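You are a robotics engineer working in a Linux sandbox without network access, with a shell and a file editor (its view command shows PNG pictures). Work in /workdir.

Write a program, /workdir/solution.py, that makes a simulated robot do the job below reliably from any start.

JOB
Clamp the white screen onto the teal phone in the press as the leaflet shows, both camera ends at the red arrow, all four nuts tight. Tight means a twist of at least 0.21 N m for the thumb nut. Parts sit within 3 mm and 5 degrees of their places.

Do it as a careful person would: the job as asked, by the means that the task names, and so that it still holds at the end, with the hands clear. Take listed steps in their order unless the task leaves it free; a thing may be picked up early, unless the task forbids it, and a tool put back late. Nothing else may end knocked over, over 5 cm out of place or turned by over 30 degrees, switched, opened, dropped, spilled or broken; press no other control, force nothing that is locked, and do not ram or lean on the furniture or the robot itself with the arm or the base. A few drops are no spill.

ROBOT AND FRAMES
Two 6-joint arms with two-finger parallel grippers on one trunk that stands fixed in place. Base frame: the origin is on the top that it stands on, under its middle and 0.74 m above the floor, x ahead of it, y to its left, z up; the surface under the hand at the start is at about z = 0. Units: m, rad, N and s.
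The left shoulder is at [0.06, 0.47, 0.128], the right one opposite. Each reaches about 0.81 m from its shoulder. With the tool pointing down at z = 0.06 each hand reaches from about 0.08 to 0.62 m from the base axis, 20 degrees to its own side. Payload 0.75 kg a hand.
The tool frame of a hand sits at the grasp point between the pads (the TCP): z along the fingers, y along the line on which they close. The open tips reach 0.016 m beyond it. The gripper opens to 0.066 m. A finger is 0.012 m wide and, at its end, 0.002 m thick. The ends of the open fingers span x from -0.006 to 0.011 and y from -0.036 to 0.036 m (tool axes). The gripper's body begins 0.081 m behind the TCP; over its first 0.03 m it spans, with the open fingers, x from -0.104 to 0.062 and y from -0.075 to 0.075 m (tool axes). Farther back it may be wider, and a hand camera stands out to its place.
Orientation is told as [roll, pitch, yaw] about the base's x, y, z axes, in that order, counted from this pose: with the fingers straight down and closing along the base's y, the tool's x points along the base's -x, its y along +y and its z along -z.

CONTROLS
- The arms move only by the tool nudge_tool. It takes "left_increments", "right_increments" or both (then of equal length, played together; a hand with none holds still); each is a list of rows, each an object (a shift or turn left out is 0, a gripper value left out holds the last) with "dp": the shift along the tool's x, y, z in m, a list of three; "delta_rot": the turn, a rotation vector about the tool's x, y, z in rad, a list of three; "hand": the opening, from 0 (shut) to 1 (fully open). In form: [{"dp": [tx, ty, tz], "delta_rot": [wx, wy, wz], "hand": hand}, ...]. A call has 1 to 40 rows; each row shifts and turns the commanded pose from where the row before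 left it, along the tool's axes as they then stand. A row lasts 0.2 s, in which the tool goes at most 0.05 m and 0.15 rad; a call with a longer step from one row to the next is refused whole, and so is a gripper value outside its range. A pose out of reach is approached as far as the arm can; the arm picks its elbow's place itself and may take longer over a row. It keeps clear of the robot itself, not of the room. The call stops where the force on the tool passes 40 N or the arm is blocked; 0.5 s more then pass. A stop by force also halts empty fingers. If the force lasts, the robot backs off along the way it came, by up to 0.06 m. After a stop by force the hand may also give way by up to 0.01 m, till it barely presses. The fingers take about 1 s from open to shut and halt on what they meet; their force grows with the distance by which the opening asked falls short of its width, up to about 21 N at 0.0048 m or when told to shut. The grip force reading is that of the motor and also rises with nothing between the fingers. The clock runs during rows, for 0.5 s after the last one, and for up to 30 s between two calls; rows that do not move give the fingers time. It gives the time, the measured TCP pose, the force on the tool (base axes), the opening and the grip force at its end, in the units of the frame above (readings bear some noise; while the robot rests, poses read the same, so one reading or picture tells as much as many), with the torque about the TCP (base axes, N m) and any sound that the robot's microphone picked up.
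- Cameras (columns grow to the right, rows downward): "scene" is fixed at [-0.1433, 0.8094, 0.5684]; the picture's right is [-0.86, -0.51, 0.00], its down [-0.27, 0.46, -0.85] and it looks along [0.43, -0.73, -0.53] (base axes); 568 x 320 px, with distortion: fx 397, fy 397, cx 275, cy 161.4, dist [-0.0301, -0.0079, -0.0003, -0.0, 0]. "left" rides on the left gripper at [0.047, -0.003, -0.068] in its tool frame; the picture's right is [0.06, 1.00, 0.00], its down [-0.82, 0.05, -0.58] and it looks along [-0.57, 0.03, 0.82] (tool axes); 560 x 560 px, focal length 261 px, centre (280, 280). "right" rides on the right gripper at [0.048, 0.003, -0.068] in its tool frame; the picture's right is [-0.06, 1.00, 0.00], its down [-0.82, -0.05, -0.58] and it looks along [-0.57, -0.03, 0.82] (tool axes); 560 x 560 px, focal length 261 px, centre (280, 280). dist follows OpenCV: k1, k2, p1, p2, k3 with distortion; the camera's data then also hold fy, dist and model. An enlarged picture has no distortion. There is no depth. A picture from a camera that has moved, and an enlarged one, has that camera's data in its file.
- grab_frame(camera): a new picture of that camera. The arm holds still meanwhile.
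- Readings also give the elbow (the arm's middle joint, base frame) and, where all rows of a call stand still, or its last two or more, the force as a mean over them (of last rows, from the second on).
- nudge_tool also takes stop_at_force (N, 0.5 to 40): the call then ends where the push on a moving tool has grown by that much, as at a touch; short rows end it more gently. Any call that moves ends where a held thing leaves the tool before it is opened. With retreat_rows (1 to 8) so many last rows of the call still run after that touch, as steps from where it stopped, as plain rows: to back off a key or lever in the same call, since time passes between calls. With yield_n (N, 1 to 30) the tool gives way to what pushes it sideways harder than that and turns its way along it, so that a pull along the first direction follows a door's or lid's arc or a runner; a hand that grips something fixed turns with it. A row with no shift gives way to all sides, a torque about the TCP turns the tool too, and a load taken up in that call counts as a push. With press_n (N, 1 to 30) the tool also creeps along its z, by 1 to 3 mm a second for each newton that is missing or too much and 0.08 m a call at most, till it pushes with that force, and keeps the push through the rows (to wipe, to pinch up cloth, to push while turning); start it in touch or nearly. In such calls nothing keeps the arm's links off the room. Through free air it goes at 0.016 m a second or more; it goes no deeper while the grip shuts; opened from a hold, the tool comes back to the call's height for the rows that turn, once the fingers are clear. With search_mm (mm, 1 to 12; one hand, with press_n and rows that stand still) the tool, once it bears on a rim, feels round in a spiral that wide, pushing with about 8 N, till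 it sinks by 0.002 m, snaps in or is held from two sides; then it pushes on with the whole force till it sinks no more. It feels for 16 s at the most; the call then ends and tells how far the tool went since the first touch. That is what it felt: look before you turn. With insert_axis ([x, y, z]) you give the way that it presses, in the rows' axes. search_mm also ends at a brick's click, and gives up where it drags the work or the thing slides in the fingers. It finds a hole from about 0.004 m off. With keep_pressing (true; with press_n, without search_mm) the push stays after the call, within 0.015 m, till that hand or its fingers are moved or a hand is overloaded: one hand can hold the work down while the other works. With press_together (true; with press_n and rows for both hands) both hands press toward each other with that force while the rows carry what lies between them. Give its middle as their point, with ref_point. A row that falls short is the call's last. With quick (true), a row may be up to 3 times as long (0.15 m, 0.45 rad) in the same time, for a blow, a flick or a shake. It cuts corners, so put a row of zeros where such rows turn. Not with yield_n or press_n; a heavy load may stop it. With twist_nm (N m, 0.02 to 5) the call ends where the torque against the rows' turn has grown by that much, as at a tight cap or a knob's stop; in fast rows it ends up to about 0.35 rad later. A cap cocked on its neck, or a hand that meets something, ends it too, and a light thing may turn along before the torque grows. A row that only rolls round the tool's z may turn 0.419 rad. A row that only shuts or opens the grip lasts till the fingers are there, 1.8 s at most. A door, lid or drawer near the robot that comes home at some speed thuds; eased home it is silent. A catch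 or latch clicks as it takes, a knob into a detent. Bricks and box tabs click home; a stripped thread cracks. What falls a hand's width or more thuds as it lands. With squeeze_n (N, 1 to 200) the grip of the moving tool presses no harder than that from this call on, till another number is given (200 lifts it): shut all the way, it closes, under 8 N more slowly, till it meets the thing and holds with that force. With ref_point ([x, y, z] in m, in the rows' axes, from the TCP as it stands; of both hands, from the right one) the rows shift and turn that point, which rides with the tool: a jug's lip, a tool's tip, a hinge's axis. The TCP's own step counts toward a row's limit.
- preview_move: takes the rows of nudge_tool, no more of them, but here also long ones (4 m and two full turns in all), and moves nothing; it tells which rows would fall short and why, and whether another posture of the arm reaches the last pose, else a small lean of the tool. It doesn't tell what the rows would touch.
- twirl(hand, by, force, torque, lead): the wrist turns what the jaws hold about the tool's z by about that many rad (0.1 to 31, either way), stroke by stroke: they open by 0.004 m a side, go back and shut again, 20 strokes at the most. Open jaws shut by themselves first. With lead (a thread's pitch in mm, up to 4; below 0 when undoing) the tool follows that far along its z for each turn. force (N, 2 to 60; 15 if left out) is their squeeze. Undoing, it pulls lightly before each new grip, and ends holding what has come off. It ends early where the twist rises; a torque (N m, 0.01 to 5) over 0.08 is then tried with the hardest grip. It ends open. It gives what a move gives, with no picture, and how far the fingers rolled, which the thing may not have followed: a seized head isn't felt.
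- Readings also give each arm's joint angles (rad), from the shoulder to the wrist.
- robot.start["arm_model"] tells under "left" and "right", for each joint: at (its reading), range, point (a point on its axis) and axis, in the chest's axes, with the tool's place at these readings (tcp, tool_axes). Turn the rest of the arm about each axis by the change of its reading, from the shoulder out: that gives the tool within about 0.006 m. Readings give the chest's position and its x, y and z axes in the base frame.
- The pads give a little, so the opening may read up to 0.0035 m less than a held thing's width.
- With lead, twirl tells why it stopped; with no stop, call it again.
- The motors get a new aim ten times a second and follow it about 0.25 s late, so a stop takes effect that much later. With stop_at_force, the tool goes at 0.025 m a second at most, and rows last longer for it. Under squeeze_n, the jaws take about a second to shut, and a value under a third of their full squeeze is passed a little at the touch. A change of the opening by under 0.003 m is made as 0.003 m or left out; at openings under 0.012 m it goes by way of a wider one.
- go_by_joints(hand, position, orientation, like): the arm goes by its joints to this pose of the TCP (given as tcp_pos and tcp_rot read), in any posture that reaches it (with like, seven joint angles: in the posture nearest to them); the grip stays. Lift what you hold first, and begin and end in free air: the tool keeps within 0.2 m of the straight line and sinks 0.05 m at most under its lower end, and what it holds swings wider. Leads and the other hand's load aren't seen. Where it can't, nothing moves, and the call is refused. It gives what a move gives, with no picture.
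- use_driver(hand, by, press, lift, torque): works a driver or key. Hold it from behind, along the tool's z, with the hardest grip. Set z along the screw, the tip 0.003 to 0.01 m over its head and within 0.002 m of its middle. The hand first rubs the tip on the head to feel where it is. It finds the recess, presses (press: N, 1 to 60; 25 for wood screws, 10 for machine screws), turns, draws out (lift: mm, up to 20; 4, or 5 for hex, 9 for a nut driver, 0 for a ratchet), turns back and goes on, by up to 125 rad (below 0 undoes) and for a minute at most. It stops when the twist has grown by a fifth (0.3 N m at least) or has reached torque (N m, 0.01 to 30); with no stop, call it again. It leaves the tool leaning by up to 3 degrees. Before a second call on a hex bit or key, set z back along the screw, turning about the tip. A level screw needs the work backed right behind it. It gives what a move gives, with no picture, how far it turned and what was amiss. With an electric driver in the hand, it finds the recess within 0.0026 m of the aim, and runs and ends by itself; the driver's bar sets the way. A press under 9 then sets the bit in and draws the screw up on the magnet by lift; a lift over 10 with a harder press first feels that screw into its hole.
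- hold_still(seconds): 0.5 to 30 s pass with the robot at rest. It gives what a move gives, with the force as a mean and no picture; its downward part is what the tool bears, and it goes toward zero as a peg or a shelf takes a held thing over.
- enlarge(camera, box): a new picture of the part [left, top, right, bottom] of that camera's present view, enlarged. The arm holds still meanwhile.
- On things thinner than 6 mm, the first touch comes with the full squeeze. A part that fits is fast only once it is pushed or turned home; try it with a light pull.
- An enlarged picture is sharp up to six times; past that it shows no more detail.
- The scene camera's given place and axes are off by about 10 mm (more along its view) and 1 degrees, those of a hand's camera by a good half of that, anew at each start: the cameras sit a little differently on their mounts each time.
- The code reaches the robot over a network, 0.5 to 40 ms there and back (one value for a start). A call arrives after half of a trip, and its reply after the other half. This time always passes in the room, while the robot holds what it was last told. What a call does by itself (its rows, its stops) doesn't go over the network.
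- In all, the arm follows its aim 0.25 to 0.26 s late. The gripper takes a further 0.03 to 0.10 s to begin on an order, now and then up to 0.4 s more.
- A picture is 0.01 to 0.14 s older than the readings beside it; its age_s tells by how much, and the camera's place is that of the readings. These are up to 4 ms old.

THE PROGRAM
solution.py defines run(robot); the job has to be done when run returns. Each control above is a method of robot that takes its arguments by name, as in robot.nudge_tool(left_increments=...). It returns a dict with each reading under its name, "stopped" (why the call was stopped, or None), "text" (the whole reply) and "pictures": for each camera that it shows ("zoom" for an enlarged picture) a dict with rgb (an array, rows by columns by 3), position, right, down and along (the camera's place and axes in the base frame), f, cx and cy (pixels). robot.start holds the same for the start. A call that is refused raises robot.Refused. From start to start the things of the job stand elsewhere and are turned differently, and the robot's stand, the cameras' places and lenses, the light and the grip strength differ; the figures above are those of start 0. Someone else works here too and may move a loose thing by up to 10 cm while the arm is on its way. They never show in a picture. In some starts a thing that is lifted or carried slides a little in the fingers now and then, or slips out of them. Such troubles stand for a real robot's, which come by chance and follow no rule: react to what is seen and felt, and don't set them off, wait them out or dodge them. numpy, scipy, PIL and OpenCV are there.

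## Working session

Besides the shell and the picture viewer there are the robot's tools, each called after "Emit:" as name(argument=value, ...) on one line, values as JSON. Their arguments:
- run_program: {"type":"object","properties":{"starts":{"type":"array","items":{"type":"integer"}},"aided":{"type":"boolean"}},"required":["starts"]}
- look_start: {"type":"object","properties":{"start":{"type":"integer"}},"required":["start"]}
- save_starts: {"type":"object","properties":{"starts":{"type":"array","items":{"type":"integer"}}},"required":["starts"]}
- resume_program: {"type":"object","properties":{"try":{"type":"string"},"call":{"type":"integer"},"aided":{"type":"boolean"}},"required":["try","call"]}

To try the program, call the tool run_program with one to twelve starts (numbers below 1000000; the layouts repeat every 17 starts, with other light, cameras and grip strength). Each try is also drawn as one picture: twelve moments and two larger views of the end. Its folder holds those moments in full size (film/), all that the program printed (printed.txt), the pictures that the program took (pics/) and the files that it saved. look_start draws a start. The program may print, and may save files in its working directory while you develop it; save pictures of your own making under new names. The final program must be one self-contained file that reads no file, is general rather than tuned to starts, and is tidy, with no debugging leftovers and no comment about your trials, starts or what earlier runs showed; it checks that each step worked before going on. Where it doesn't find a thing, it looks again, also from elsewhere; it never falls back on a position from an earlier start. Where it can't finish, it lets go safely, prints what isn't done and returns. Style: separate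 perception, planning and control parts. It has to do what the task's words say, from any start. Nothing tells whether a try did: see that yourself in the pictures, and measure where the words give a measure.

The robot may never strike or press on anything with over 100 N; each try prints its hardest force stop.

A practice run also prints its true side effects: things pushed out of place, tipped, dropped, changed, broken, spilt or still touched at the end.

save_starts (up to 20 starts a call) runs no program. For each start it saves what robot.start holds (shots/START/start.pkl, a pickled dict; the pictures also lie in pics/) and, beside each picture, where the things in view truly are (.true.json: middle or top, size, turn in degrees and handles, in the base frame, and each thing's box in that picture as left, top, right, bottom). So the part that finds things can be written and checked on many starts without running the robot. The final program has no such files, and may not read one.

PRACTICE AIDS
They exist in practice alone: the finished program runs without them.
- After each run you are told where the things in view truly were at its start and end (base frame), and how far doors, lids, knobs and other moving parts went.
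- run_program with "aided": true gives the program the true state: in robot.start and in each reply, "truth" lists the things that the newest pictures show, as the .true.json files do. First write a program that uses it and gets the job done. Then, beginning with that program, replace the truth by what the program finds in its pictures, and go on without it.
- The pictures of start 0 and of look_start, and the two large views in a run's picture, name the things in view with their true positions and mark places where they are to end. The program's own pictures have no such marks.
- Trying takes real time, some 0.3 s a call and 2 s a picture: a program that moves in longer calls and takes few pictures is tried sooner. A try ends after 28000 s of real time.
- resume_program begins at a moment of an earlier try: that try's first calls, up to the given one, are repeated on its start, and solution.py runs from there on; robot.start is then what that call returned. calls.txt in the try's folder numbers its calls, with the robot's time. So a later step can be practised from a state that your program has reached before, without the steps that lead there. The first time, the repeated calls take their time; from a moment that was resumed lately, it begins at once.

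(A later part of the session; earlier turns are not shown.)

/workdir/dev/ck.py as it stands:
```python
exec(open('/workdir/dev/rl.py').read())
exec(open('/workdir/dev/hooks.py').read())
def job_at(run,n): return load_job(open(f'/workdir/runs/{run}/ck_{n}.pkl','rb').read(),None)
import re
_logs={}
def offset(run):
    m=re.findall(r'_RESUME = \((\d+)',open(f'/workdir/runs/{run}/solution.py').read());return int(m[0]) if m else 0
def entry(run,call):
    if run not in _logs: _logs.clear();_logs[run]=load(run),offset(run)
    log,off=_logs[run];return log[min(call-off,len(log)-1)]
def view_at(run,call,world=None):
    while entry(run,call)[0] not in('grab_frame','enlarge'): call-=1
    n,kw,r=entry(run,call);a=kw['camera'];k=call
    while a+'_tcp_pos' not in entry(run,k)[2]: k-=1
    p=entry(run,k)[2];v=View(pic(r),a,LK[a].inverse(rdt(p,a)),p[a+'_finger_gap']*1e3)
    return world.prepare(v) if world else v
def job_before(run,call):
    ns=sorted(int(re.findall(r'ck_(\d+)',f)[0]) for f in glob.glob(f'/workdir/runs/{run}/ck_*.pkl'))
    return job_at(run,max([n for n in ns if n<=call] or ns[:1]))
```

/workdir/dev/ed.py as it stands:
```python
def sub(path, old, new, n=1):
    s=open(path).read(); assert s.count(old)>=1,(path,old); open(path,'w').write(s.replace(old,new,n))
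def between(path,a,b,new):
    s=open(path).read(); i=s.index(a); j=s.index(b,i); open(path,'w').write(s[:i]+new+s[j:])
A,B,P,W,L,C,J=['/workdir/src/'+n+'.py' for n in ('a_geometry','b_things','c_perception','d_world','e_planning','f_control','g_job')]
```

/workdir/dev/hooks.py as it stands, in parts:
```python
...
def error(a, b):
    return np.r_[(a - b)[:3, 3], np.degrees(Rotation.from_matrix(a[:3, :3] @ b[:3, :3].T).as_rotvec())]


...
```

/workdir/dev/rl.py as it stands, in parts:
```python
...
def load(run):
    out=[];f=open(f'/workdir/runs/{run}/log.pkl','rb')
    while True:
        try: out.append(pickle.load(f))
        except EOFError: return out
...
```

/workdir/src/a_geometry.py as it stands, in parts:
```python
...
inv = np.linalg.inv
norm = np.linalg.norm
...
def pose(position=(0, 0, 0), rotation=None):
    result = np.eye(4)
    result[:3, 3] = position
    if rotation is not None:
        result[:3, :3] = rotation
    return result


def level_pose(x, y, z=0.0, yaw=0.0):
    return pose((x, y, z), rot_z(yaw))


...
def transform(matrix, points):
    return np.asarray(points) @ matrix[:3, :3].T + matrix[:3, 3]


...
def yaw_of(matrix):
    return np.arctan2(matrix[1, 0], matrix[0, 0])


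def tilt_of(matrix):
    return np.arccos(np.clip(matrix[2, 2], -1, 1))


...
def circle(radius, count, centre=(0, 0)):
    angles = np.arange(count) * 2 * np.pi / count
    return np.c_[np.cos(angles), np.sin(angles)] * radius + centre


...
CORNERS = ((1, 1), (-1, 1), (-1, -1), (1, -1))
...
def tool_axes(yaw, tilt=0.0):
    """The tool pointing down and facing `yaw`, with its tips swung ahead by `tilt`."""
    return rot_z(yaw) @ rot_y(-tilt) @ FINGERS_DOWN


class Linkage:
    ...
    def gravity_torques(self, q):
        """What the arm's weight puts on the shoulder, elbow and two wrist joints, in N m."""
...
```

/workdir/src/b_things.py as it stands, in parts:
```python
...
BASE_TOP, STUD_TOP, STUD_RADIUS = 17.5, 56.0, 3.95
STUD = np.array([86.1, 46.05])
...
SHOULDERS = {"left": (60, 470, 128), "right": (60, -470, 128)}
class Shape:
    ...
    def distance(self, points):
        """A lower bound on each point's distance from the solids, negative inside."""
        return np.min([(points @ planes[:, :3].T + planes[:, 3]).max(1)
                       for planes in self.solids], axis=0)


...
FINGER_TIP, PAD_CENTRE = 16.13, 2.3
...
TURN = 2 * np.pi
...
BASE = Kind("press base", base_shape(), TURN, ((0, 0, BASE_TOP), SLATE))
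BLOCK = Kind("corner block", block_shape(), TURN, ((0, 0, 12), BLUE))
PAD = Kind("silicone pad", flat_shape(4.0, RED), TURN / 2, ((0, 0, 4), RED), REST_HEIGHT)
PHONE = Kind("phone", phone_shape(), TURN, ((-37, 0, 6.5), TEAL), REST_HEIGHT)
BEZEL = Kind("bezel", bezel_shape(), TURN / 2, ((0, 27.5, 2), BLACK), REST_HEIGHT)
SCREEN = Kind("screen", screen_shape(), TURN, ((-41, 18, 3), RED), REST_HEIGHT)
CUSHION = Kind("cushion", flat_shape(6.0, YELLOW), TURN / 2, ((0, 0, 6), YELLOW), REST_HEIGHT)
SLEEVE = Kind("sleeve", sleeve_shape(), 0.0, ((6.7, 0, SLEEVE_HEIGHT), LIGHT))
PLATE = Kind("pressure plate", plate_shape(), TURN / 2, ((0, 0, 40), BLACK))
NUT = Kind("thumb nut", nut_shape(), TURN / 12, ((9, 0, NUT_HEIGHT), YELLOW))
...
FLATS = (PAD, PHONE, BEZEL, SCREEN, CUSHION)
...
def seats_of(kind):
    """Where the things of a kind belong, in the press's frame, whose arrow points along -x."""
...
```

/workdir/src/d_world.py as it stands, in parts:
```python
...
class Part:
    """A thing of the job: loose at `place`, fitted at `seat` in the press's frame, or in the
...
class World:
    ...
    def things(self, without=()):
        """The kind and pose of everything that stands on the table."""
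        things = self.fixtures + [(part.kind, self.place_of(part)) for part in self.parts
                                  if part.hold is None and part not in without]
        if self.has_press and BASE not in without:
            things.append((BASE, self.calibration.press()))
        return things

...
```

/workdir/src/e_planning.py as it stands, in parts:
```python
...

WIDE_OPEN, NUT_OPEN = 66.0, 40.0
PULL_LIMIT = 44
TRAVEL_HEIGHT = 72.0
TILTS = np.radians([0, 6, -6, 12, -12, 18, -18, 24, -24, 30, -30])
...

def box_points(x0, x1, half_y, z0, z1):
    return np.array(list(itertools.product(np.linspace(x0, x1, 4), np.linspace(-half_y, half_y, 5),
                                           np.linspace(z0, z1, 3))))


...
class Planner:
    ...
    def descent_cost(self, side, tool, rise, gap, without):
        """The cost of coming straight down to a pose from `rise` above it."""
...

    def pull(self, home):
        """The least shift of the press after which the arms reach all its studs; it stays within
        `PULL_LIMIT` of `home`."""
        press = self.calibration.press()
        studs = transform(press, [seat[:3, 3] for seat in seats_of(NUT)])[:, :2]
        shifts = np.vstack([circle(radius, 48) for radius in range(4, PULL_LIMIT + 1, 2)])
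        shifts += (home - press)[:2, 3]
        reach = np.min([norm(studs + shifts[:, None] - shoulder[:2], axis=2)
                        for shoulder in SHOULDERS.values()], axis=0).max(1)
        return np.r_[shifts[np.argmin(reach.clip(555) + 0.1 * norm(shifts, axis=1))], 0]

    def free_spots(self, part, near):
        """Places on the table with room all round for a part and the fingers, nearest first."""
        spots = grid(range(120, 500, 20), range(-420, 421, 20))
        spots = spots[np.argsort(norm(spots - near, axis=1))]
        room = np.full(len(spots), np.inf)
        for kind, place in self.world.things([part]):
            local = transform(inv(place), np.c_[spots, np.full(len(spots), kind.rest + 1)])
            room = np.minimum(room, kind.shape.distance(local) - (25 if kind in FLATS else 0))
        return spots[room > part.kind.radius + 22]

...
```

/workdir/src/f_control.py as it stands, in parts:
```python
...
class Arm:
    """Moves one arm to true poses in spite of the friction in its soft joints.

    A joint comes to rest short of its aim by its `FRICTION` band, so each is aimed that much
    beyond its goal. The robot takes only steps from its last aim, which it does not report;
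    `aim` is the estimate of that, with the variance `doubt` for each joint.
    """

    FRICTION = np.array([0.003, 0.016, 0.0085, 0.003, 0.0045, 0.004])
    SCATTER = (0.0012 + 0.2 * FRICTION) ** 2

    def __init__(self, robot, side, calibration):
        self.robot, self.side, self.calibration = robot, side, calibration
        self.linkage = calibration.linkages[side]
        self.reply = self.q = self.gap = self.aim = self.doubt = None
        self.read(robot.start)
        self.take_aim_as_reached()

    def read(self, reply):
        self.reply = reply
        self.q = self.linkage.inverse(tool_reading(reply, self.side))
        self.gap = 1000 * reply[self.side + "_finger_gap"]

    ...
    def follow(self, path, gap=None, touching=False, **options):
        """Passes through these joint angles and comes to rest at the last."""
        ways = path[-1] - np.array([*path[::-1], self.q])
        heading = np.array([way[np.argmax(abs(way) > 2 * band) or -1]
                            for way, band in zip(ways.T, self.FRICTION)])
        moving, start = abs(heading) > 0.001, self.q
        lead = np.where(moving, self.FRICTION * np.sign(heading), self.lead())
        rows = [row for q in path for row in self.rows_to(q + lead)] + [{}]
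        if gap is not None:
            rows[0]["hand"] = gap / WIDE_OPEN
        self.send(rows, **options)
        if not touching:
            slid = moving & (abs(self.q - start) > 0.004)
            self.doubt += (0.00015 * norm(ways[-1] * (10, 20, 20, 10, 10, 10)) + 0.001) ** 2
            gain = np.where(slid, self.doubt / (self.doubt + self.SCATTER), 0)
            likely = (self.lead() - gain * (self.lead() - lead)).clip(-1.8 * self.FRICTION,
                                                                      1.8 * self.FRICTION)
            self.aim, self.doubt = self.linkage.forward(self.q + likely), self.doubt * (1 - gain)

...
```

```bash
cd /workdir && cp -r src src_023 && cat > tmp/e1.py <<'E'
exec(open('/workdir/dev/ed.py').read())
# ---- control: load-dependent friction
sub(C,'''    A joint comes to rest short of its aim by its `FRICTION` band, so each is aimed that much
    beyond its goal.''','''    A joint comes to rest short of its aim by its friction band, so each is aimed that much
    beyond its goal.''')
sub(C,'''    FRICTION = np.array([0.003, 0.016, 0.0085, 0.003, 0.0045, 0.004])
    SCATTER = (0.0012 + 0.2 * FRICTION) ** 2

''','''    BANDS = np.array([0.003, 0.007, 0.008, 0.003, 0.004, 0.005])
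    BANDS_PER_LOAD = np.array([0, 0.0015, 0, 0, 0, 0])

''')
sub(C,'''        ways = path[-1] - np.array([*path[::-1], self.q])
        heading = np.array([way[np.argmax(abs(way) > 2 * band) or -1]
                            for way, band in zip(ways.T, self.FRICTION)])
        moving, start = abs(heading) > 0.001, self.q
        lead = np.where(moving, self.FRICTION * np.sign(heading), self.lead())
''','''        bands = self.BANDS + self.BANDS_PER_LOAD * abs(self.linkage.gravity_torques(path[-1])[0])
        ways = path[-1] - np.array([*path[::-1], self.q])
        heading = np.array([way[np.argmax(abs(way) > 2 * band) or -1]
                            for way, band in zip(ways.T, bands)])
        moving, start = abs(heading) > 0.001, self.q
        lead = np.where(moving, bands * np.sign(heading), self.lead())
''')
sub(C,'''self.doubt / (self.doubt + self.SCATTER), 0)
            likely = (self.lead() - gain * (self.lead() - lead)).clip(-1.8 * self.FRICTION,
                                                                      1.8 * self.FRICTION)
''','''self.doubt / (self.doubt + (0.0012 + 0.2 * bands) ** 2), 0)
            likely = (self.lead() - gain * (self.lead() - lead)).clip(-1.8 * bands, 1.8 * bands)
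''')
# ---- planning: dragging the bare press
sub(L,'PULL_LIMIT = 44\n','EASY_REACH, DRAG_LIMITS = 562, (46, 0.38)\n')
between(L,'    def pull(self, home):','    def free_spots','''    def room_round_press(self, press):
        """How far the press would be from the loose things, and from the mat under them."""
        return min(BASE.shape.distance(transform(inv(press) @ place, kind.outline) * (1, 1, 0)).min()
                   - (25 if kind in FLATS else 0) for kind, place in self.world.things([BASE]))

    def stud_grasp(self, places, stud):
        """The arm and the grasp in the press's frame that hold a stud at these poses, or None."""
        options = []
        for side, tilt, k in itertools.product(SHOULDERS, TILTS[::2] * -1, range(12)):
            axes = tool_axes(k * TURN / 12, tilt)
            grasp = pose(stud - axes @ (PAD_CENTRE, 0, FINGER_TIP - 7), axes)
            cost = sum(self.descent_cost(side, place @ grasp, 45, STUD_OPEN, [BASE]) for place in places)
            way = (inv(places[0] @ grasp) @ places[-1] @ grasp)[:3, 3]
            options.append((cost + 6 * tilt ** 2 + abs(way[0]) / norm(way), side, grasp))
        cost, side, grasp = min(options, key=lambda option: option[0])
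        return (side, grasp) if cost < 8 else None

    def drag(self, home):
        """How to drag the bare press by a stud so that all its studs come within easy reach.

        Returns the arm, its grasp and the poses that the press passes through, or None if
        nothing is to be gained. The press stays within `DRAG_LIMITS` of `home`.
        """
        press, options = self.calibration.press(), []
        for corner, way in itertools.product(CORNERS, circle(4, 48)):
            stud, places = np.r_[STUD * corner, BASE_TOP + 14], [press]
            for _ in range(20):
                places = [*places, dragged(places[-1], stud, way)]
                away = inv(home) @ places[-1]
                if norm(away[:2, 3]) > DRAG_LIMITS[0] or abs(yaw_of(away)) > DRAG_LIMITS[1]:
                    break
                options.append((max(stretch(places[-1]), EASY_REACH - 14) + 0.4 * len(places), stud, places))
        needed = min(15, self.room_round_press(press) - 2)
        for cost, stud, places in sorted(options, key=lambda option: option[0]):
            if cost > stretch(press) - 1:
                break
            if all(self.room_round_press(place) > needed for place in places[::-3]):
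                choice = self.stud_grasp((press, places[-1]), stud)
                if choice:
                    return *choice, places
        return None

''')
sub(L,'WIDE_OPEN, NUT_OPEN = 66.0, 40.0','WIDE_OPEN, NUT_OPEN, STUD_OPEN = 66.0, 40.0, 30.0')
sub(L,'''def box_points(''','''def stretch(press):
    """How far the arms have to reach for the farthest stud of the press at this pose."""
    studs = transform(press, [seat[:3, 3] for seat in seats_of(NUT)])[:, :2]
    return np.min([norm(studs - shoulder[:2], axis=1) for shoulder in SHOULDERS.values()], axis=0).max()


def dragged(press, stud, way):
    """Where the press slides when one of its studs is drawn a short way over the table."""
    arm, friction_radius = press[:2, :2] @ stud[:2], 95.0
    turn = (arm[0] * way[1] - arm[1] * way[0]) / (friction_radius ** 2 + arm @ arm)
    shift = way - turn * np.array([-arm[1], arm[0]])
    return level_pose(*press[:2, 3] + shift, 0, yaw_of(press) + turn)


def box_points(''')
E
python tmp/e1.py && cat > tmp/dr.py <<'E'
exec(open('/workdir/dev/ck.py').read())
import json,time
KN={'corner block':BLOCK,'spacer':SLEEVE,'thumb nut':NUT,'pressure':PLATE,'silicone':PAD,'phone':PHONE,'bezel':BEZEL,'touch':SCREEN,'cushion':CUSHION}
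def world_of(s):
    job=job_at('023_start16',60);w=job.world;w.parts=[];w.fixtures=w.fixtures[:1]
    T={}
    for f in glob.glob(f'/workdir/shots/{s}/pics/*.true.json'):
        d=json.load(open(f)); d=d if isinstance(d,list) else d.get('things',d)
        for t in d: T[(t['name'],tuple(t['centre']))]=t
    for t in T.values():
        c=np.array(t['centre'])*1e3;a=np.radians(t['yaw'])
        if 'base' in t['name']: job.calibration.state[:3]=c[0],c[1],a;continue
        k=[k for n,k in KN.items() if n in t['name']]
        if k: w.parts.append(Part(k[0],level_pose(c[0],c[1],k[0].rest,a)))
    return job
if __name__=='__main__':
  for s in (4,12,13,16,7,14):
    job=world_of(s);p=job.calibration.press();t=time.time()
    r=job.planner.drag(p)
    if r:
        side,g,pl=r;T=p@g
        print(s,'stretch %.0f -> %.0f'%(stretch(p),stretch(pl[-1])),side,'steps',len(pl)-1,'move',error(pl[-1],p),'grip',T[:3,3],'tilt %.0f'%np.degrees(np.pi-tilt_of(T)),'way',(inv(T)@pl[-1]@g)[:3,3],'room %.0f %.0f'%(job.planner.room_round_press(p),job.planner.room_round_press(pl[-1])),'%.1fs'%(time.time()-t),len(job.world.parts))
    else: print(s,stretch(p),None)
E
head -30 dev/rl.py; python tmp/dr.py
```

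```text
# read a run's log
exec(open('/workdir/dev/off.py').read())
def load(run):
    out=[];f=open(f'/workdir/runs/{run}/log.pkl','rb')
    while True:
        try: out.append(pickle.load(f))
        except EOFError: return out
def pic(r):
    p=list(r['pictures'].values())[0];return {**p,'rgb':cv2.imdecode(np.frombuffer(p['rgb'],'u1'),1)}
def joints(log,side):
    aim=rdt(log[0][2],side);out=[]
    for i,(n,kw,r) in enumerate(log):
        if n!='nudge_tool' or side+'_increments' not in kw: continue
        for row in kw[side+'_increments']: aim=aim@from_twist(np.r_[np.array(row.get('dp',(0,0,0)))*1e3,row.get('delta_rot',(0,0,0))])
        M=rdt(r,side)
        out.append((i,len(kw[side+'_increments']),LK[side].inverse(aim),LK[side].inverse(M),aim,M,r))
        if r['stopped']: aim=M
    return out
4 stretch 589 -> 547 right steps 10 move [-9.03 34.59  0.    0.    0.    6.18] grip [ 440.35 -154.1    40.63] tilt 0 way [ 0.04 40.3   0.  ] room 20 26 0.6s 15
12 stretch 607 -> 548 right steps 13 move [-26.99 -30.91   0.     0.     0.   -10.99] grip [364.1  -32.93  40.63] tilt 0 way [10.74 50.35  0.  ] room 11 45 0.7s 15
13 stretch 592 -> 560 right steps 9 move [-21.96  27.65   0.     0.     0.    -2.42] grip [ 497.47 -115.99   40.82] tilt 6 way [ 6.22 35.41 -0.65] room 38 17 0.6s 15
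16 stretch 603 -> 571 left steps 12 move [-42.1  -10.49   0.     0.     0.     7.07] grip [485.68  43.65  40.89] tilt 18 way [ -1.63 -48.1    0.53] room 20 34 0.5s 15
7 stretch 569 -> 548 right steps 5 move [-4.54 12.47  0.    0.    0.    5.16] grip [384.05 -85.58  40.63] tilt 0 way [ 1.82 20.17  0.  ] room 19 26 0.6s 15
14 stretch 567 -> 548 left steps 7 move [-15.13  -1.88   0.     0.     0.     8.1 ] grip [399.56  14.56  40.82] tilt 6 way [  4.   -27.56  -0.42] room 10 8 0.9s 15
```

```bash
cd /workdir && for r in 023_start3 023_start9 023_start12; do echo $r; grep -E "twist|started|TROUBLE|PLAN thumb|\] nut" runs/$r/out.txt | awk '/twist/{printf "%s/%s/%s ", $4,$8,$10; idle=$6; t=1; next} {if(t) print "idle",idle; t=0; if($3!="nut") print substr($0,1,90); else printf "z%s ",$5}'; done | cut -c1-600 | head -90
```

```text
023_start3
[516 807s] PLAN thumb nut right cost 0.02 tilt 0 seat [ 324.46 -150.45]
[548 851s] started 5.77 [(array([ 329., -146.,   62.]), -141.0, 0, [0.055, 0.07])]
z54.55 z54.56 z53.56 z52.51 z51.28 z50.39 z49.80 z49.23 0.06/-1.933/25.2 -0.09/-1.872/25.2 -0.05/-1.775/25.2 0.06/-1.654/25.2 -0.02/-1.522/25.2 0.01/-1.390/25.2 0.04/-1.260/25.2 -0.00/-1.127/25.2 0.02/-1.000/25.2 0.03/-0.875/25.2 0.04/-0.742/25.2 0.05/-0.612/25.2 0.01/-0.480/25.2 0.01/-0.352/25.2 0.00/-0.227/25.2 0.02/-0.098/25.2 0.02/0.036/25.2 -0.05/0.173/25.2 -0.02/0.292/25.2 0.03/0.426/25.2 -0.04/0.557/25.2 0.05/0.691/25.2 0.09/0.812/25.2 0.18/0.943/25.2 0.18/0.964/25.2 0.22/0.987/25.2 0.22/1.015/25.2 0.23/1.038/25.2 0.26/1.058/25.2 0.27/1.082/25.2 0.32/1.105/25.2 idle 0.08
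[663 1006s] PLAN thumb nut right cost 0.02 tilt 0 seat [390.83 -86.5 ]
[676 1028s] TROUBLE stopped in row 9 (right hand): the held thing left the tool; the comma
[678 1031s] PLAN thumb nut right cost 0.03 tilt 0 seat [390.83 -86.5 ]
[709 1072s] started 5.88 [(array([ 329., -147.,   57.]), 16.0, 0, [0.049, 0.064])]
z54.83 z54.59 z54.69 z54.76 z53.70 z52.41 z51.58 z50.29 z49.78 z49.76 z49.91 z49.93 z49.50 z49.63 z49.45 z49.40 -0.04/-2.243/27.0 -0.01/-2.185/27.0 0.01/-2.096/27.0 -0.02/-1.964/27.0 0.01/-1.834/27.0 -0.02/-1.703/27.0 -0.04/-1.577/27.0 -0.02/-1.443/27.0 -0.02/-1.317/27.0 -0.01/-1.186/27.0 -0.01/-1.054/27.0 -0.04/-0.925/27.0 -0.03/-0.793/27.0 -0.02/-0.659/27.0 -0.04/-0.530/27.0 -0.06/-0.403/27.0 -0.01/-0.274/27.0 -0.04/-0.144/27.0 -0.01/-0.012/27.0 0.08/0.112/27.0 0.05/0.249/26.7 -0.05/0.379/25.8 0.14/0.504/25.2 0.17/0.526/25.2 0.17/0.546/25.2 0.18/0.575/25.2 0.19/0.595/25.2 0.21/0.623/25.2 0.2
[863 1267s] PLAN thumb nut right cost 0.05 tilt 0 seat [205.36 -26.19]
[892 1305s] started 5.94 [(array([ 329., -147.,   57.]), 16.0, 0, [0.049, 0.064])]
z54.79 z53.48 z52.41 z51.40 z50.32 z49.76 z49.58 -0.02/-2.624/25.5 0.01/-2.564/25.2 0.03/-2.469/25.2 -0.04/-2.347/25.2 -0.01/-2.214/25.2 0.01/-2.081/25.2 -0.02/-1.951/25.2 -0.04/-1.823/25.2 -0.01/-1.694/25.2 -0.03/-1.566/25.2 -0.04/-1.434/25.2 -0.05/-1.305/25.2 0.00/-1.171/25.2 0.01/-1.042/25.2 0.01/-0.915/25.2 0.01/-0.786/25.2 -0.02/-0.654/25.2 -0.00/-0.525/25.2 0.03/-0.390/25.2 -0.01/-0.263/25.2 -0.03/-0.127/25.2 -0.06/-0.002/25.2 0.00/0.130/25.2 -0.05/0.260/25.2 -0.00/0.389/25.2 -0.03/0.523/25.2 -0.00/0.646/25.2 -0.00/0.776/25.2 0.01/0.911/25.2 0.03/1.034/25.2 0.03/1.163/25.2 0.14/1.291/25.
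[1012 1466s] PLAN thumb nut right cost 0.16 tilt 0 seat [271.91  37.24]
[1049 1541s] PLAN thumb nut right cost 0.16 tilt 0 seat [271.91  37.24]
[1081 1586s] started 5.77 [(array([ 329., -147.,   57.]), 16.0, 0, [0.049, 0.064])]
z54.64 z54.70 z54.86 z54.66 z53.68 z53.60 z53.78 z53.86 z52.68 z52.56 z52.60 z52.48 z51.57 z50.56 z49.63 z49.72 -0.00/-2.613/25.5 -0.03/-2.551/25.5 0.00/-2.461/25.5 -0.01/-2.329/25.5 0.02/-2.203/25.5 0.00/-2.071/25.5 -0.01/-1.940/25.5 -0.03/-1.809/25.5 0.00/-1.677/25.5 0.04/-1.557/25.5 0.01/-1.423/25.5 0.01/-1.288/25.5 -0.01/-1.158/25.5 -0.04/-1.028/25.5 -0.03/-0.897/25.5 0.02/-0.771/25.2 -0.00/-0.640/25.2 0.01/-0.509/25.2 0.00/-0.381/25.2 -0.02/-0.248/25.2 -0.03/-0.120/25.2 0.03/0.008/25.2 0.07/0.139/25.2 0.22/0.258/25.2 0.25/0.285/25.2 0.26/0.310/25.2 0.26/0.331/25.2 0.28/0.354/25.5 idle 0.0
z48.88 z48.77 -0.04/-0.636/25.5 0.09/-0.579/25.2 0.34/-0.504/25.2 idle 0.07
z49.04 z49.00 z48.97 z48.98 0.23/-0.788/26.1 0.28/-0.764/26.4 0.26/-0.741/26.4 0.28/-0.713/26.4 idle 0.07
z48.99 z49.00 z48.96 z49.05 0.28/-0.814/25.8 0.27/-0.791/25.8 0.32/-0.765/25.8 idle 0.07
z49.15 z49.07 z48.98 z49.10 0.09/-0.779/27.0 0.11/-0.723/27.0 0.09/-0.693/27.0 0.08/-0.656/26.7 -0.03/-0.594/26.4 -0.11/-0.507/25.5 0.16/-0.395/25.2 0.23/-0.375/25.2 0.24/-0.349/25.2 0.30/-0.326/25.2 023_start9
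[234 396s] TROUBLE as the silicone pad is held, the fingers do not fit into the press
[563 837s] PLAN thumb nut right cost 0.02 tilt 0 seat [183.83  27.91]
[587 869s] TROUBLE stopped in row 2 (right hand): the force on the tool passed its limit a
[596 888s] PLAN thumb nut right cost 0.02 tilt 0 seat [183.83  27.91]
[626 924s] started 5.86 [(array([ 388., -135.,    8.]), -144.0, 0, [0.0, 0.015])]
z54.79 z54.92 z54.25 z53.47 z53.32 z52.43 z51.90 z51.20 z50.07 z49.91 z49.44 0.01/-1.193/24.8 -0.02/-1.135/24.8 0.02/-1.037/24.8 -0.01/-0.909/24.8 0.00/-0.778/24.8 0.02/-0.656/24.8 -0.02/-0.523/24.8 -0.02/-0.389/24.8 0.01/-0.256/24.8 -0.02/-0.130/24.8 -0.06/-0.002/24.8 0.01/0.130/24.8 0.03/0.258/24.8 0.01/0.388/24.8 -0.01/0.517/24.8 0.02/0.647/24.8 -0.02/0.782/24.8 0.03/0.912/24.8 -0.00/1.040/24.8 -0.01/1.164/24.8 0.10/1.292/24.8 0.16/1.425/24.8 0.19/1.452/24.8 0.26/1.467/24.8 0.23/1.498/24.8 0.32/1.516/24.8 idle 0.07
[745 1086s] PLAN thumb nut right cost 0.02 tilt 0 seat [ 297.1  -131.62]
[774 1128s] started 5.64 [(array([ 388., -135.,    8.]), -144.0, 0, [0.0, 0.015])]
z54.34 z54.37 z53.58 z53.55 z52.34 z52.38 z51.28 z51.33 z50.21 z49.63 -0.05/-2.275/25.2 -0.00/-2.217/25.2 0.01/-2.125/25.2 0.02/-1.996/25.2 0.02/-1.868/25.2 -0.05/-1.736/25.2 -0.03/-1.603/25.2 -0.01/-1.472/25.2 0.01/-1.345/25.2 0.02/-1.217/25.2 -0.01/-1.082/25.2 0.01/-0.961/25.2 0.03/-0.830/25.2 0.01/-0.695/25.2 -0.02/-0.565/25.2 -0.02/-0.431/25.2 -0.01/-0.300/25.2 -0.03/-0.172/25.2 -0.02/-0.043/24.8 0.02/0.085/24.8 -0.01/0.215/24.8 -0.02/0.348/24.8 0.01/0.479/24.8 -0.04/0.607/24.8 -0.00/0.738/24.8 -0.03/0.866/24.8 0.01/0.999/24.8 -0.06/1.129/24.8 0.03/1.253/24.8 -0.04/1.393/24.8 0.04/1.514/24
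[912 1303s] PLAN thumb nut right cost 0.03 tilt 0 seat [ 204.31 -149.86]
[915 1307s] PLAN thumb nut right cost 0.02 tilt 0 seat [ 204.31 -149.86]
[944 1346s] started 5.62 [(array([ 199., -144.,   62.]), 79.0, 0, [0.055, 0.07])]
z54.77 z53.63 z53.65 z52.86 z51.62 z50.42 z49.48 0.07/-2.305/25.5 0.06/-2.241/25.5 0.06/-2.156/25.5 0.05/-2.027/25.2 0.05/-1.896/25.2 0.08/-1.767/25.2 0.04/-1.634/25.2 0.06/-1.509/25.2 -0.03/-1.371/25.2 -0.03/-1.239/25.2 0.03/-1.115/25.2 0.06/-0.985/25.2 -0.06/-0.846/25.2 -0.03/-0.719/25.2 0.01/-0.593/25.2 -0.06/-0.460/25.2 0.00/-0.336/25.2 0.02/-0.201/25.2 0.03/-0.075/25.2 0.02/0.054/25.2 0.00/0.187/25.2 0.01/0.317/25.2 -0.03/0.448/25.2 -0.04/0.579/25.2 -0.03/0.705/25.2 -0.03/0.842/25.2 0.04/0.969/25.2 0.02/1.100/25.2 0.05/1.225/25.2 0.14/1.350/25.2 0.17/1.376/25.2 0.20/1.399/25.2 0.24/1.424/
[1054 1495s] PLAN thumb nut right cost 0.09 tilt 0 seat [273.01  32.7 ]
[1083 1535s] started 6.63 [(array([ 199., -144.,   57.]), -124.0, 0, [0.049, 0.064])]
z54.45 z53.42 z52.28 z52.32 z52.33 z52.44 z51.62 z50.15 z49.79 0.02/-2.398/25.5 0.01/-2.336/25.5 0.02/-2.244/25.5 0.00/-2.111/25.5 0.00/-1.987/25.5 0.02/-1.857/25.2 -0.01/-1.724/25.2 0.03/-1.597/25.2 -0.01/-1.462/25.2 0.01/-1.332/25.2 0.02/-1.208/25.2 -0.03/-1.074/25.2 0.03/-0.942/25.2 -0.05/-0.817/25.2 0.00/-0.689/25.2 -0.00/-0.556/25.2 0.04/-0.423/25.2 -0.02/-0.296/25.2 0.01/-0.164/25.2 -0.01/-0.038/25.2 0.00/0.096/25.2 0.02/0.229/25.2 -0.05/0.351/25.2 0.01/0.484/25.2 -0.03/0.616/25.2 -0.02/0.744/25.2 0.01/0.873/25.2 -0.01/1.001/25.2 0.00/1.131/25.2 0.01/1.269/25.2 0.00/1.393/25.2 0.02/1.520
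z48.95 z48.79 -0.03/-2.125/25.5 0.06/-2.068/25.2 0.26/-1.991/24.8 0.27/-1.968/24.8 0.30/-1.938/25.2 idle 0.07
z48.69 -0.04/-0.655/25.5 0.10/-0.604/25.2 0.25/-0.512/24.8 0.31/-0.487/24.8 idle 0.05
z48.84 z48.98 0.15/-0.515/26.9 0.16/-0.488/26.9 0.13/-0.461/26.9 0.13/-0.441/26.9 0.14/-0.414/26.6 0.12/-0.384/26.6 0.07/-0.357/26.6 0.04/-0.323/26.2 0.04/-0.266/25.9 0.03/-0.178/25.2 0.38/-0.072/24.8 idle 0.05
z48.92 z48.92 z48.83 z49.01 -0.03/-1.001/25.2 0.09/-0.947/24.8 0.25/-0.862/24.8 0.25/-0.838/24.8 0.29/-0.814/25.2 023_start12
[556 864s] TROUBLE the pressure plate is not in its seat
[591 915s] PLAN thumb nut right cost 0.02 tilt 0 seat [363.65 -35.76]
[599 932s] PLAN thumb nut right cost 0.02 tilt 0 seat [363.65 -35.76]
[628 972s] started 5.56 [(array([227., -38.,   8.]), 73.0, 0, [0.0, 0.015])]
z54.48 z54.59 z53.41 z52.47 z52.42 z52.51 z52.42 z51.35 z50.58 z49.23 -0.05/-2.293/26.9 -0.02/-2.231/26.9 -0.02/-2.141/26.9 0.01/-2.012/26.9 -0.02/-1.881/26.9 -0.04/-1.750/26.9 -0.01/-1.622/26.9 -0.02/-1.494/26.9 0.01/-1.357/26.9 -0.01/-1.227/26.9 -0.03/-1.100/26.9 -0.03/-0.973/26.9 -0.04/-0.842/26.9 -0.03/-0.711/26.9 -0.01/-0.575/26.9 -0.02/-0.448/26.9 -0.02/-0.320/26.9 -0.04/-0.191/26.9 0.07/-0.060/26.9 0.14/0.064/26.9 0.14/0.087/26.9 0.17/0.113/26.9 0.15/0.139/26.9 0.13/0.165/26.9 0.09/0.187/26.9 0.07/0.231/26.7 -0.11/0.292/26.0 -0.02/0.377/25.2 0.17/0.491/25.0 0.20/0.514/25.0 0.22/0.540/25
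[760 1139s] PLAN thumb nut left cost 0.02 tilt 0 seat [311.15 130.51]
[791 1187s] started 6.0 [(array([312., 129.,  62.]), -68.0, 0, [0.055, 0.07])]
z54.60 z53.51 z53.75 z52.70 z51.29 z50.56 z50.48 z49.43 -0.07/-2.472/25.2 -0.04/-2.416/25.2 -0.02/-2.326/25.2 -0.07/-2.192/25.2 -0.06/-2.065/25.2 -0.06/-1.932/25.2 -0.04/-1.803/25.2 -0.04/-1.671/25.2 -0.08/-1.539/25.2 -0.04/-1.412/25.2 -0.08/-1.281/25.2 -0.12/-1.152/25.2 -0.09/-1.026/25.2 -0.07/-0.893/25.0 -0.04/-0.765/25.0 -0.04/-0.632/25.0 -0.07/-0.499/25.0 -0.04/-0.374/25.0 -0.07/-0.242/25.0 0.01/-0.113/25.0 -0.03/0.014/25.0 -0.02/0.146/25.0 0.00/0.273/25.0 0.01/0.405/25.0 -0.01/0.532/25.0 -0.02/0.661/25.0 0.04/0.790/25.0 0.12/0.919/25.0 0.16/0.941/25.0 0.21/0.963/25.0 0.22/0.988/25.0 0.25/
[911 1350s] PLAN thumb nut right cost 0.03 tilt 0 table [200.   0.]
[932 1384s] PLAN thumb nut left cost 0.03 tilt 0 seat [399.12 159.17]
[963 1434s] started 5.9 [(array([400., 157.,  62.]), -55.0, 0, [0.055, 0.07])]
z54.36 z54.74 z54.82 z53.71 z53.81 z53.54 z53.75 z52.32 z51.69 z50.66 z49.58 -0.04/-2.561/26.9 0.01/-2.498/26.9 -0.03/-2.408/26.9 -0.04/-2.275/26.9 -0.00/-2.147/26.9 -0.03/-2.018/26.9 -0.05/-1.889/26.9 -0.02/-1.758/26.9 -0.03/-1.625/26.9 -0.02/-1.497/26.9 -0.04/-1.368/26.9 -0.02/-1.236/26.9 -0.06/-1.110/26.9 -0.05/-0.974/26.9 -0.05/-0.849/26.9 -0.02/-0.716/26.9 -0.03/-0.587/26.9 0.10/-0.461/26.9 0.07/-0.328/26.9 0.08/-0.204/26.7 -0.06/-0.062/25.8 0.08/0.053/25.0 0.21/0.181/25.0 0.23/0.208/25.0 0.23/0.232/25.2 0.28/0.256/25.2 0.30/0.277/25.2 idle 0.08
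[1087 1620s] TROUBLE stopped in row 18 (left hand): the force on the tool passed its limit
[1093 1631s] TROUBLE stopped in row 11 (left hand): the force on the tool passed its limit
[1099 1642s] TROUBLE stopped in row 11 (left hand): the force on the tool passed its limit
[1105 1654s] TROUBLE stopped in row 11 (left hand): the force on the tool passed its limit
[1111 1665s] TROUBLE stopped in row 12 (left hand): the force on the tool passed its limit
[1117 1676s] TROUBLE stopped in row 11 (left hand): the force on the tool passed its limit
[1123 1687s] TROUBLE stopped in row 11 (left hand): the force on the tool passed its limit
[1129 1699s] TROUBLE stopped in row 11 (left hand): the force on the tool passed its limit
[1135 1710s] TROUBLE stopped in row 11 (left hand): the force on the tool passed its limit
[1141 1721s] TROUBLE stopped in row 11 (left hand): the force on the tool passed its limit
[1147 1733s] TROUBLE stopped in row 11 (left hand): the force on the tool passed its limit
[1153 1744s] TROUBLE stopped in row 10 (left hand): the force on the tool passed its limit
[1159 1755s] TROUBLE stopped in row 11 (left hand): the force on the tool passed its limit
[1165 1766s] TROUBLE stopped in row 11 (left hand): the force on the tool passed its limit
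[1171 1778s] TROUBLE stopped in row 11 (left hand): the force on the tool passed its limit
[1177 1789s] TROUBLE stopped in row 11 (left hand): the force on the tool passed its limit
[1183 1800s] TROUBLE stopped in row 11 (left hand): the force on the tool passed its limit
[1189 1812s] TROUBLE stopped in row 11 (left hand): the force on the tool passed its limit
[1195 1823s] TROUBLE stopped in row 12 (left hand): the force on the tool passed its limit
[1201 1834s] TROUBLE stopped in row 11 (left hand): the force on the tool passed its limit
[1207 1845s] TROUBLE stopped in row 11 (left hand): the force on the tool passed its limit
0,/turn]),/* 
```

```bash
cd /workdir && grep -lE "left the tool" runs/*/out.txt; grep -E "left the tool|SLID" runs/*/out.txt | grep -v TROUBLE | sed 's/  */ /g' | cut -c1-190; for r in runs/*/out.txt; do n=$(grep -c "\] take" $r); [ $n -gt 0 ] && echo -n "$(basename $(dirname $r)):$n "; done
```

```text
runs/021_start5/out.txt
runs/022_start5/out.txt
runs/023_start3/out.txt
runs/020_start5/out.txt:[474 644s] hold [ 1.71 0.12 2.72 -0.35 -0.65 -0.2 ] gap 19.8 SLID
runs/021_start5/out.txt:[645 919s] ODD nudge_tool stopped in row 14 (right hand): the held thing left the tool; the commanded pose is now the measured one ['stopped in row 14 (right hand): t
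runs/022_start5/out.txt:[474 644s] hold [ 0.37 0.26 -2.01 -0.32 -1.06 -0.37] gap 19.8 SLID
runs/022_start5/out.txt:[698 939s] ODD nudge_tool stopped in row 15 (right hand): the held thing left the tool; the commanded pose is now the measured one ['stopped in row 15 (right hand): t
runs/022_start5/out.txt:[1036 1361s] ODD nudge_tool stopped in row 4 (left hand): the held thing left the tool; the commanded pose is now the measured one ['stopped in row 4 (left hand): the
runs/022_start5/out.txt:[1230 1569s] ODD nudge_tool stopped in row 3 (left hand): the held thing left the tool; the commanded pose is now the measured one ['stopped in row 3 (left hand): the
runs/023_start12/out.txt:[75 150s] hold [ 1.31 -0.05 5.17 -0.12 4.35 -0.18] gap 22.9 SLID
runs/023_start12/out.txt:[383 614s] hold [-2.16 0.07 0.45 0.24 -0.09 0.04] gap 56.1 SLID
runs/023_start12/out.txt:[543 845s] hold [-0.51 -0.13 6.8 0.3 2.2 -0.08] gap 19.7 SLID
runs/023_start12/out.txt:[791 1187s] hold [ 0.64 0.04 2.18 -0.24 0.91 -0.26] gap 26.9 SLID
runs/023_start16/out.txt:[278 454s] hold [-0.83 -0.1 7.82 0.4 0.39 0.49] gap 57.5 SLID
runs/023_start16/out.txt:[358 569s] hold [ 0.22 -0.06 -2.48 0.01 0.19 -0.26] gap 57.8 SLID
runs/023_start16/out.txt:[431 670s] hold [-4.33 0.02 -0.47 -4.97 5.91 0.46] gap 57.8 SLID
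runs/023_start16/out.txt:[500 759s] hold [ 1.12 -0.38 1.79 0.49 -3.06 -0.5 ] gap 56.2 SLID
runs/023_start16/out.txt:[617 923s] hold [-1.61 -0.19 -2.25 1.09 0.31 -0.48] gap 16.7 SLID
runs/023_start16/out.txt:[651 977s] hold [-1.51 0.08 -1.92 0.92 -0.57 0.01] gap 19.7 SLID
runs/023_start16/out.txt:[679 1019s] hold [-1.94 0.05 -0.94 -0.03 -0.26 -8.51] gap 25.1 SLID
runs/023_start16/out.txt:[1197 1605s] hold [ 1.01 0.08 2.14 -0.21 0.31 -1.24] gap 25.1 SLID
runs/023_start3/out.txt:[548 851s] hold [ 0.48 -0.02 2.09 0.15 0.63 -0.36] gap 27.0 SLID
runs/023_start3/out.txt:[676 1028s] ODD nudge_tool stopped in row 9 (right hand): the held thing left the tool; the commanded pose is now the measured one ['stopped in row 9 (right hand): th
runs/023_start3/out.txt:[875 1283s] hold [-1.43 -0.02 -1.56 0.22 -0.13 -6.99] gap 25.2 SLID
runs/023_start3/out.txt:[1081 1586s] hold [ 0.97 0.38 3.3 -2.12 -0.09 1.97] gap 27.3 SLID
runs/023_start8/out.txt:[274 421s] hold [-0.5 0.05 -1.94 0.08 -0.89 -0.13] gap 57.5 SLID
runs/023_start9/out.txt:[256 432s] hold [-2.71 -0.02 3.53 -0.43 -0.31 0.55] gap 57.4 SLID
runs/023_start9/out.txt:[316 508s] hold [-1.39 0.14 -2.48 0.08 0.14 0.05] gap 57.4 SLID
015_start9:1 016_start9:3 017_start0:12 017_start5:10 017_start9:3 018_start5:5 020_start5:2 021_start5:3 022_start5:6 023_start12:20 023_start16:19 023_start3:19 023_start8:7 023_start9:21 
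```

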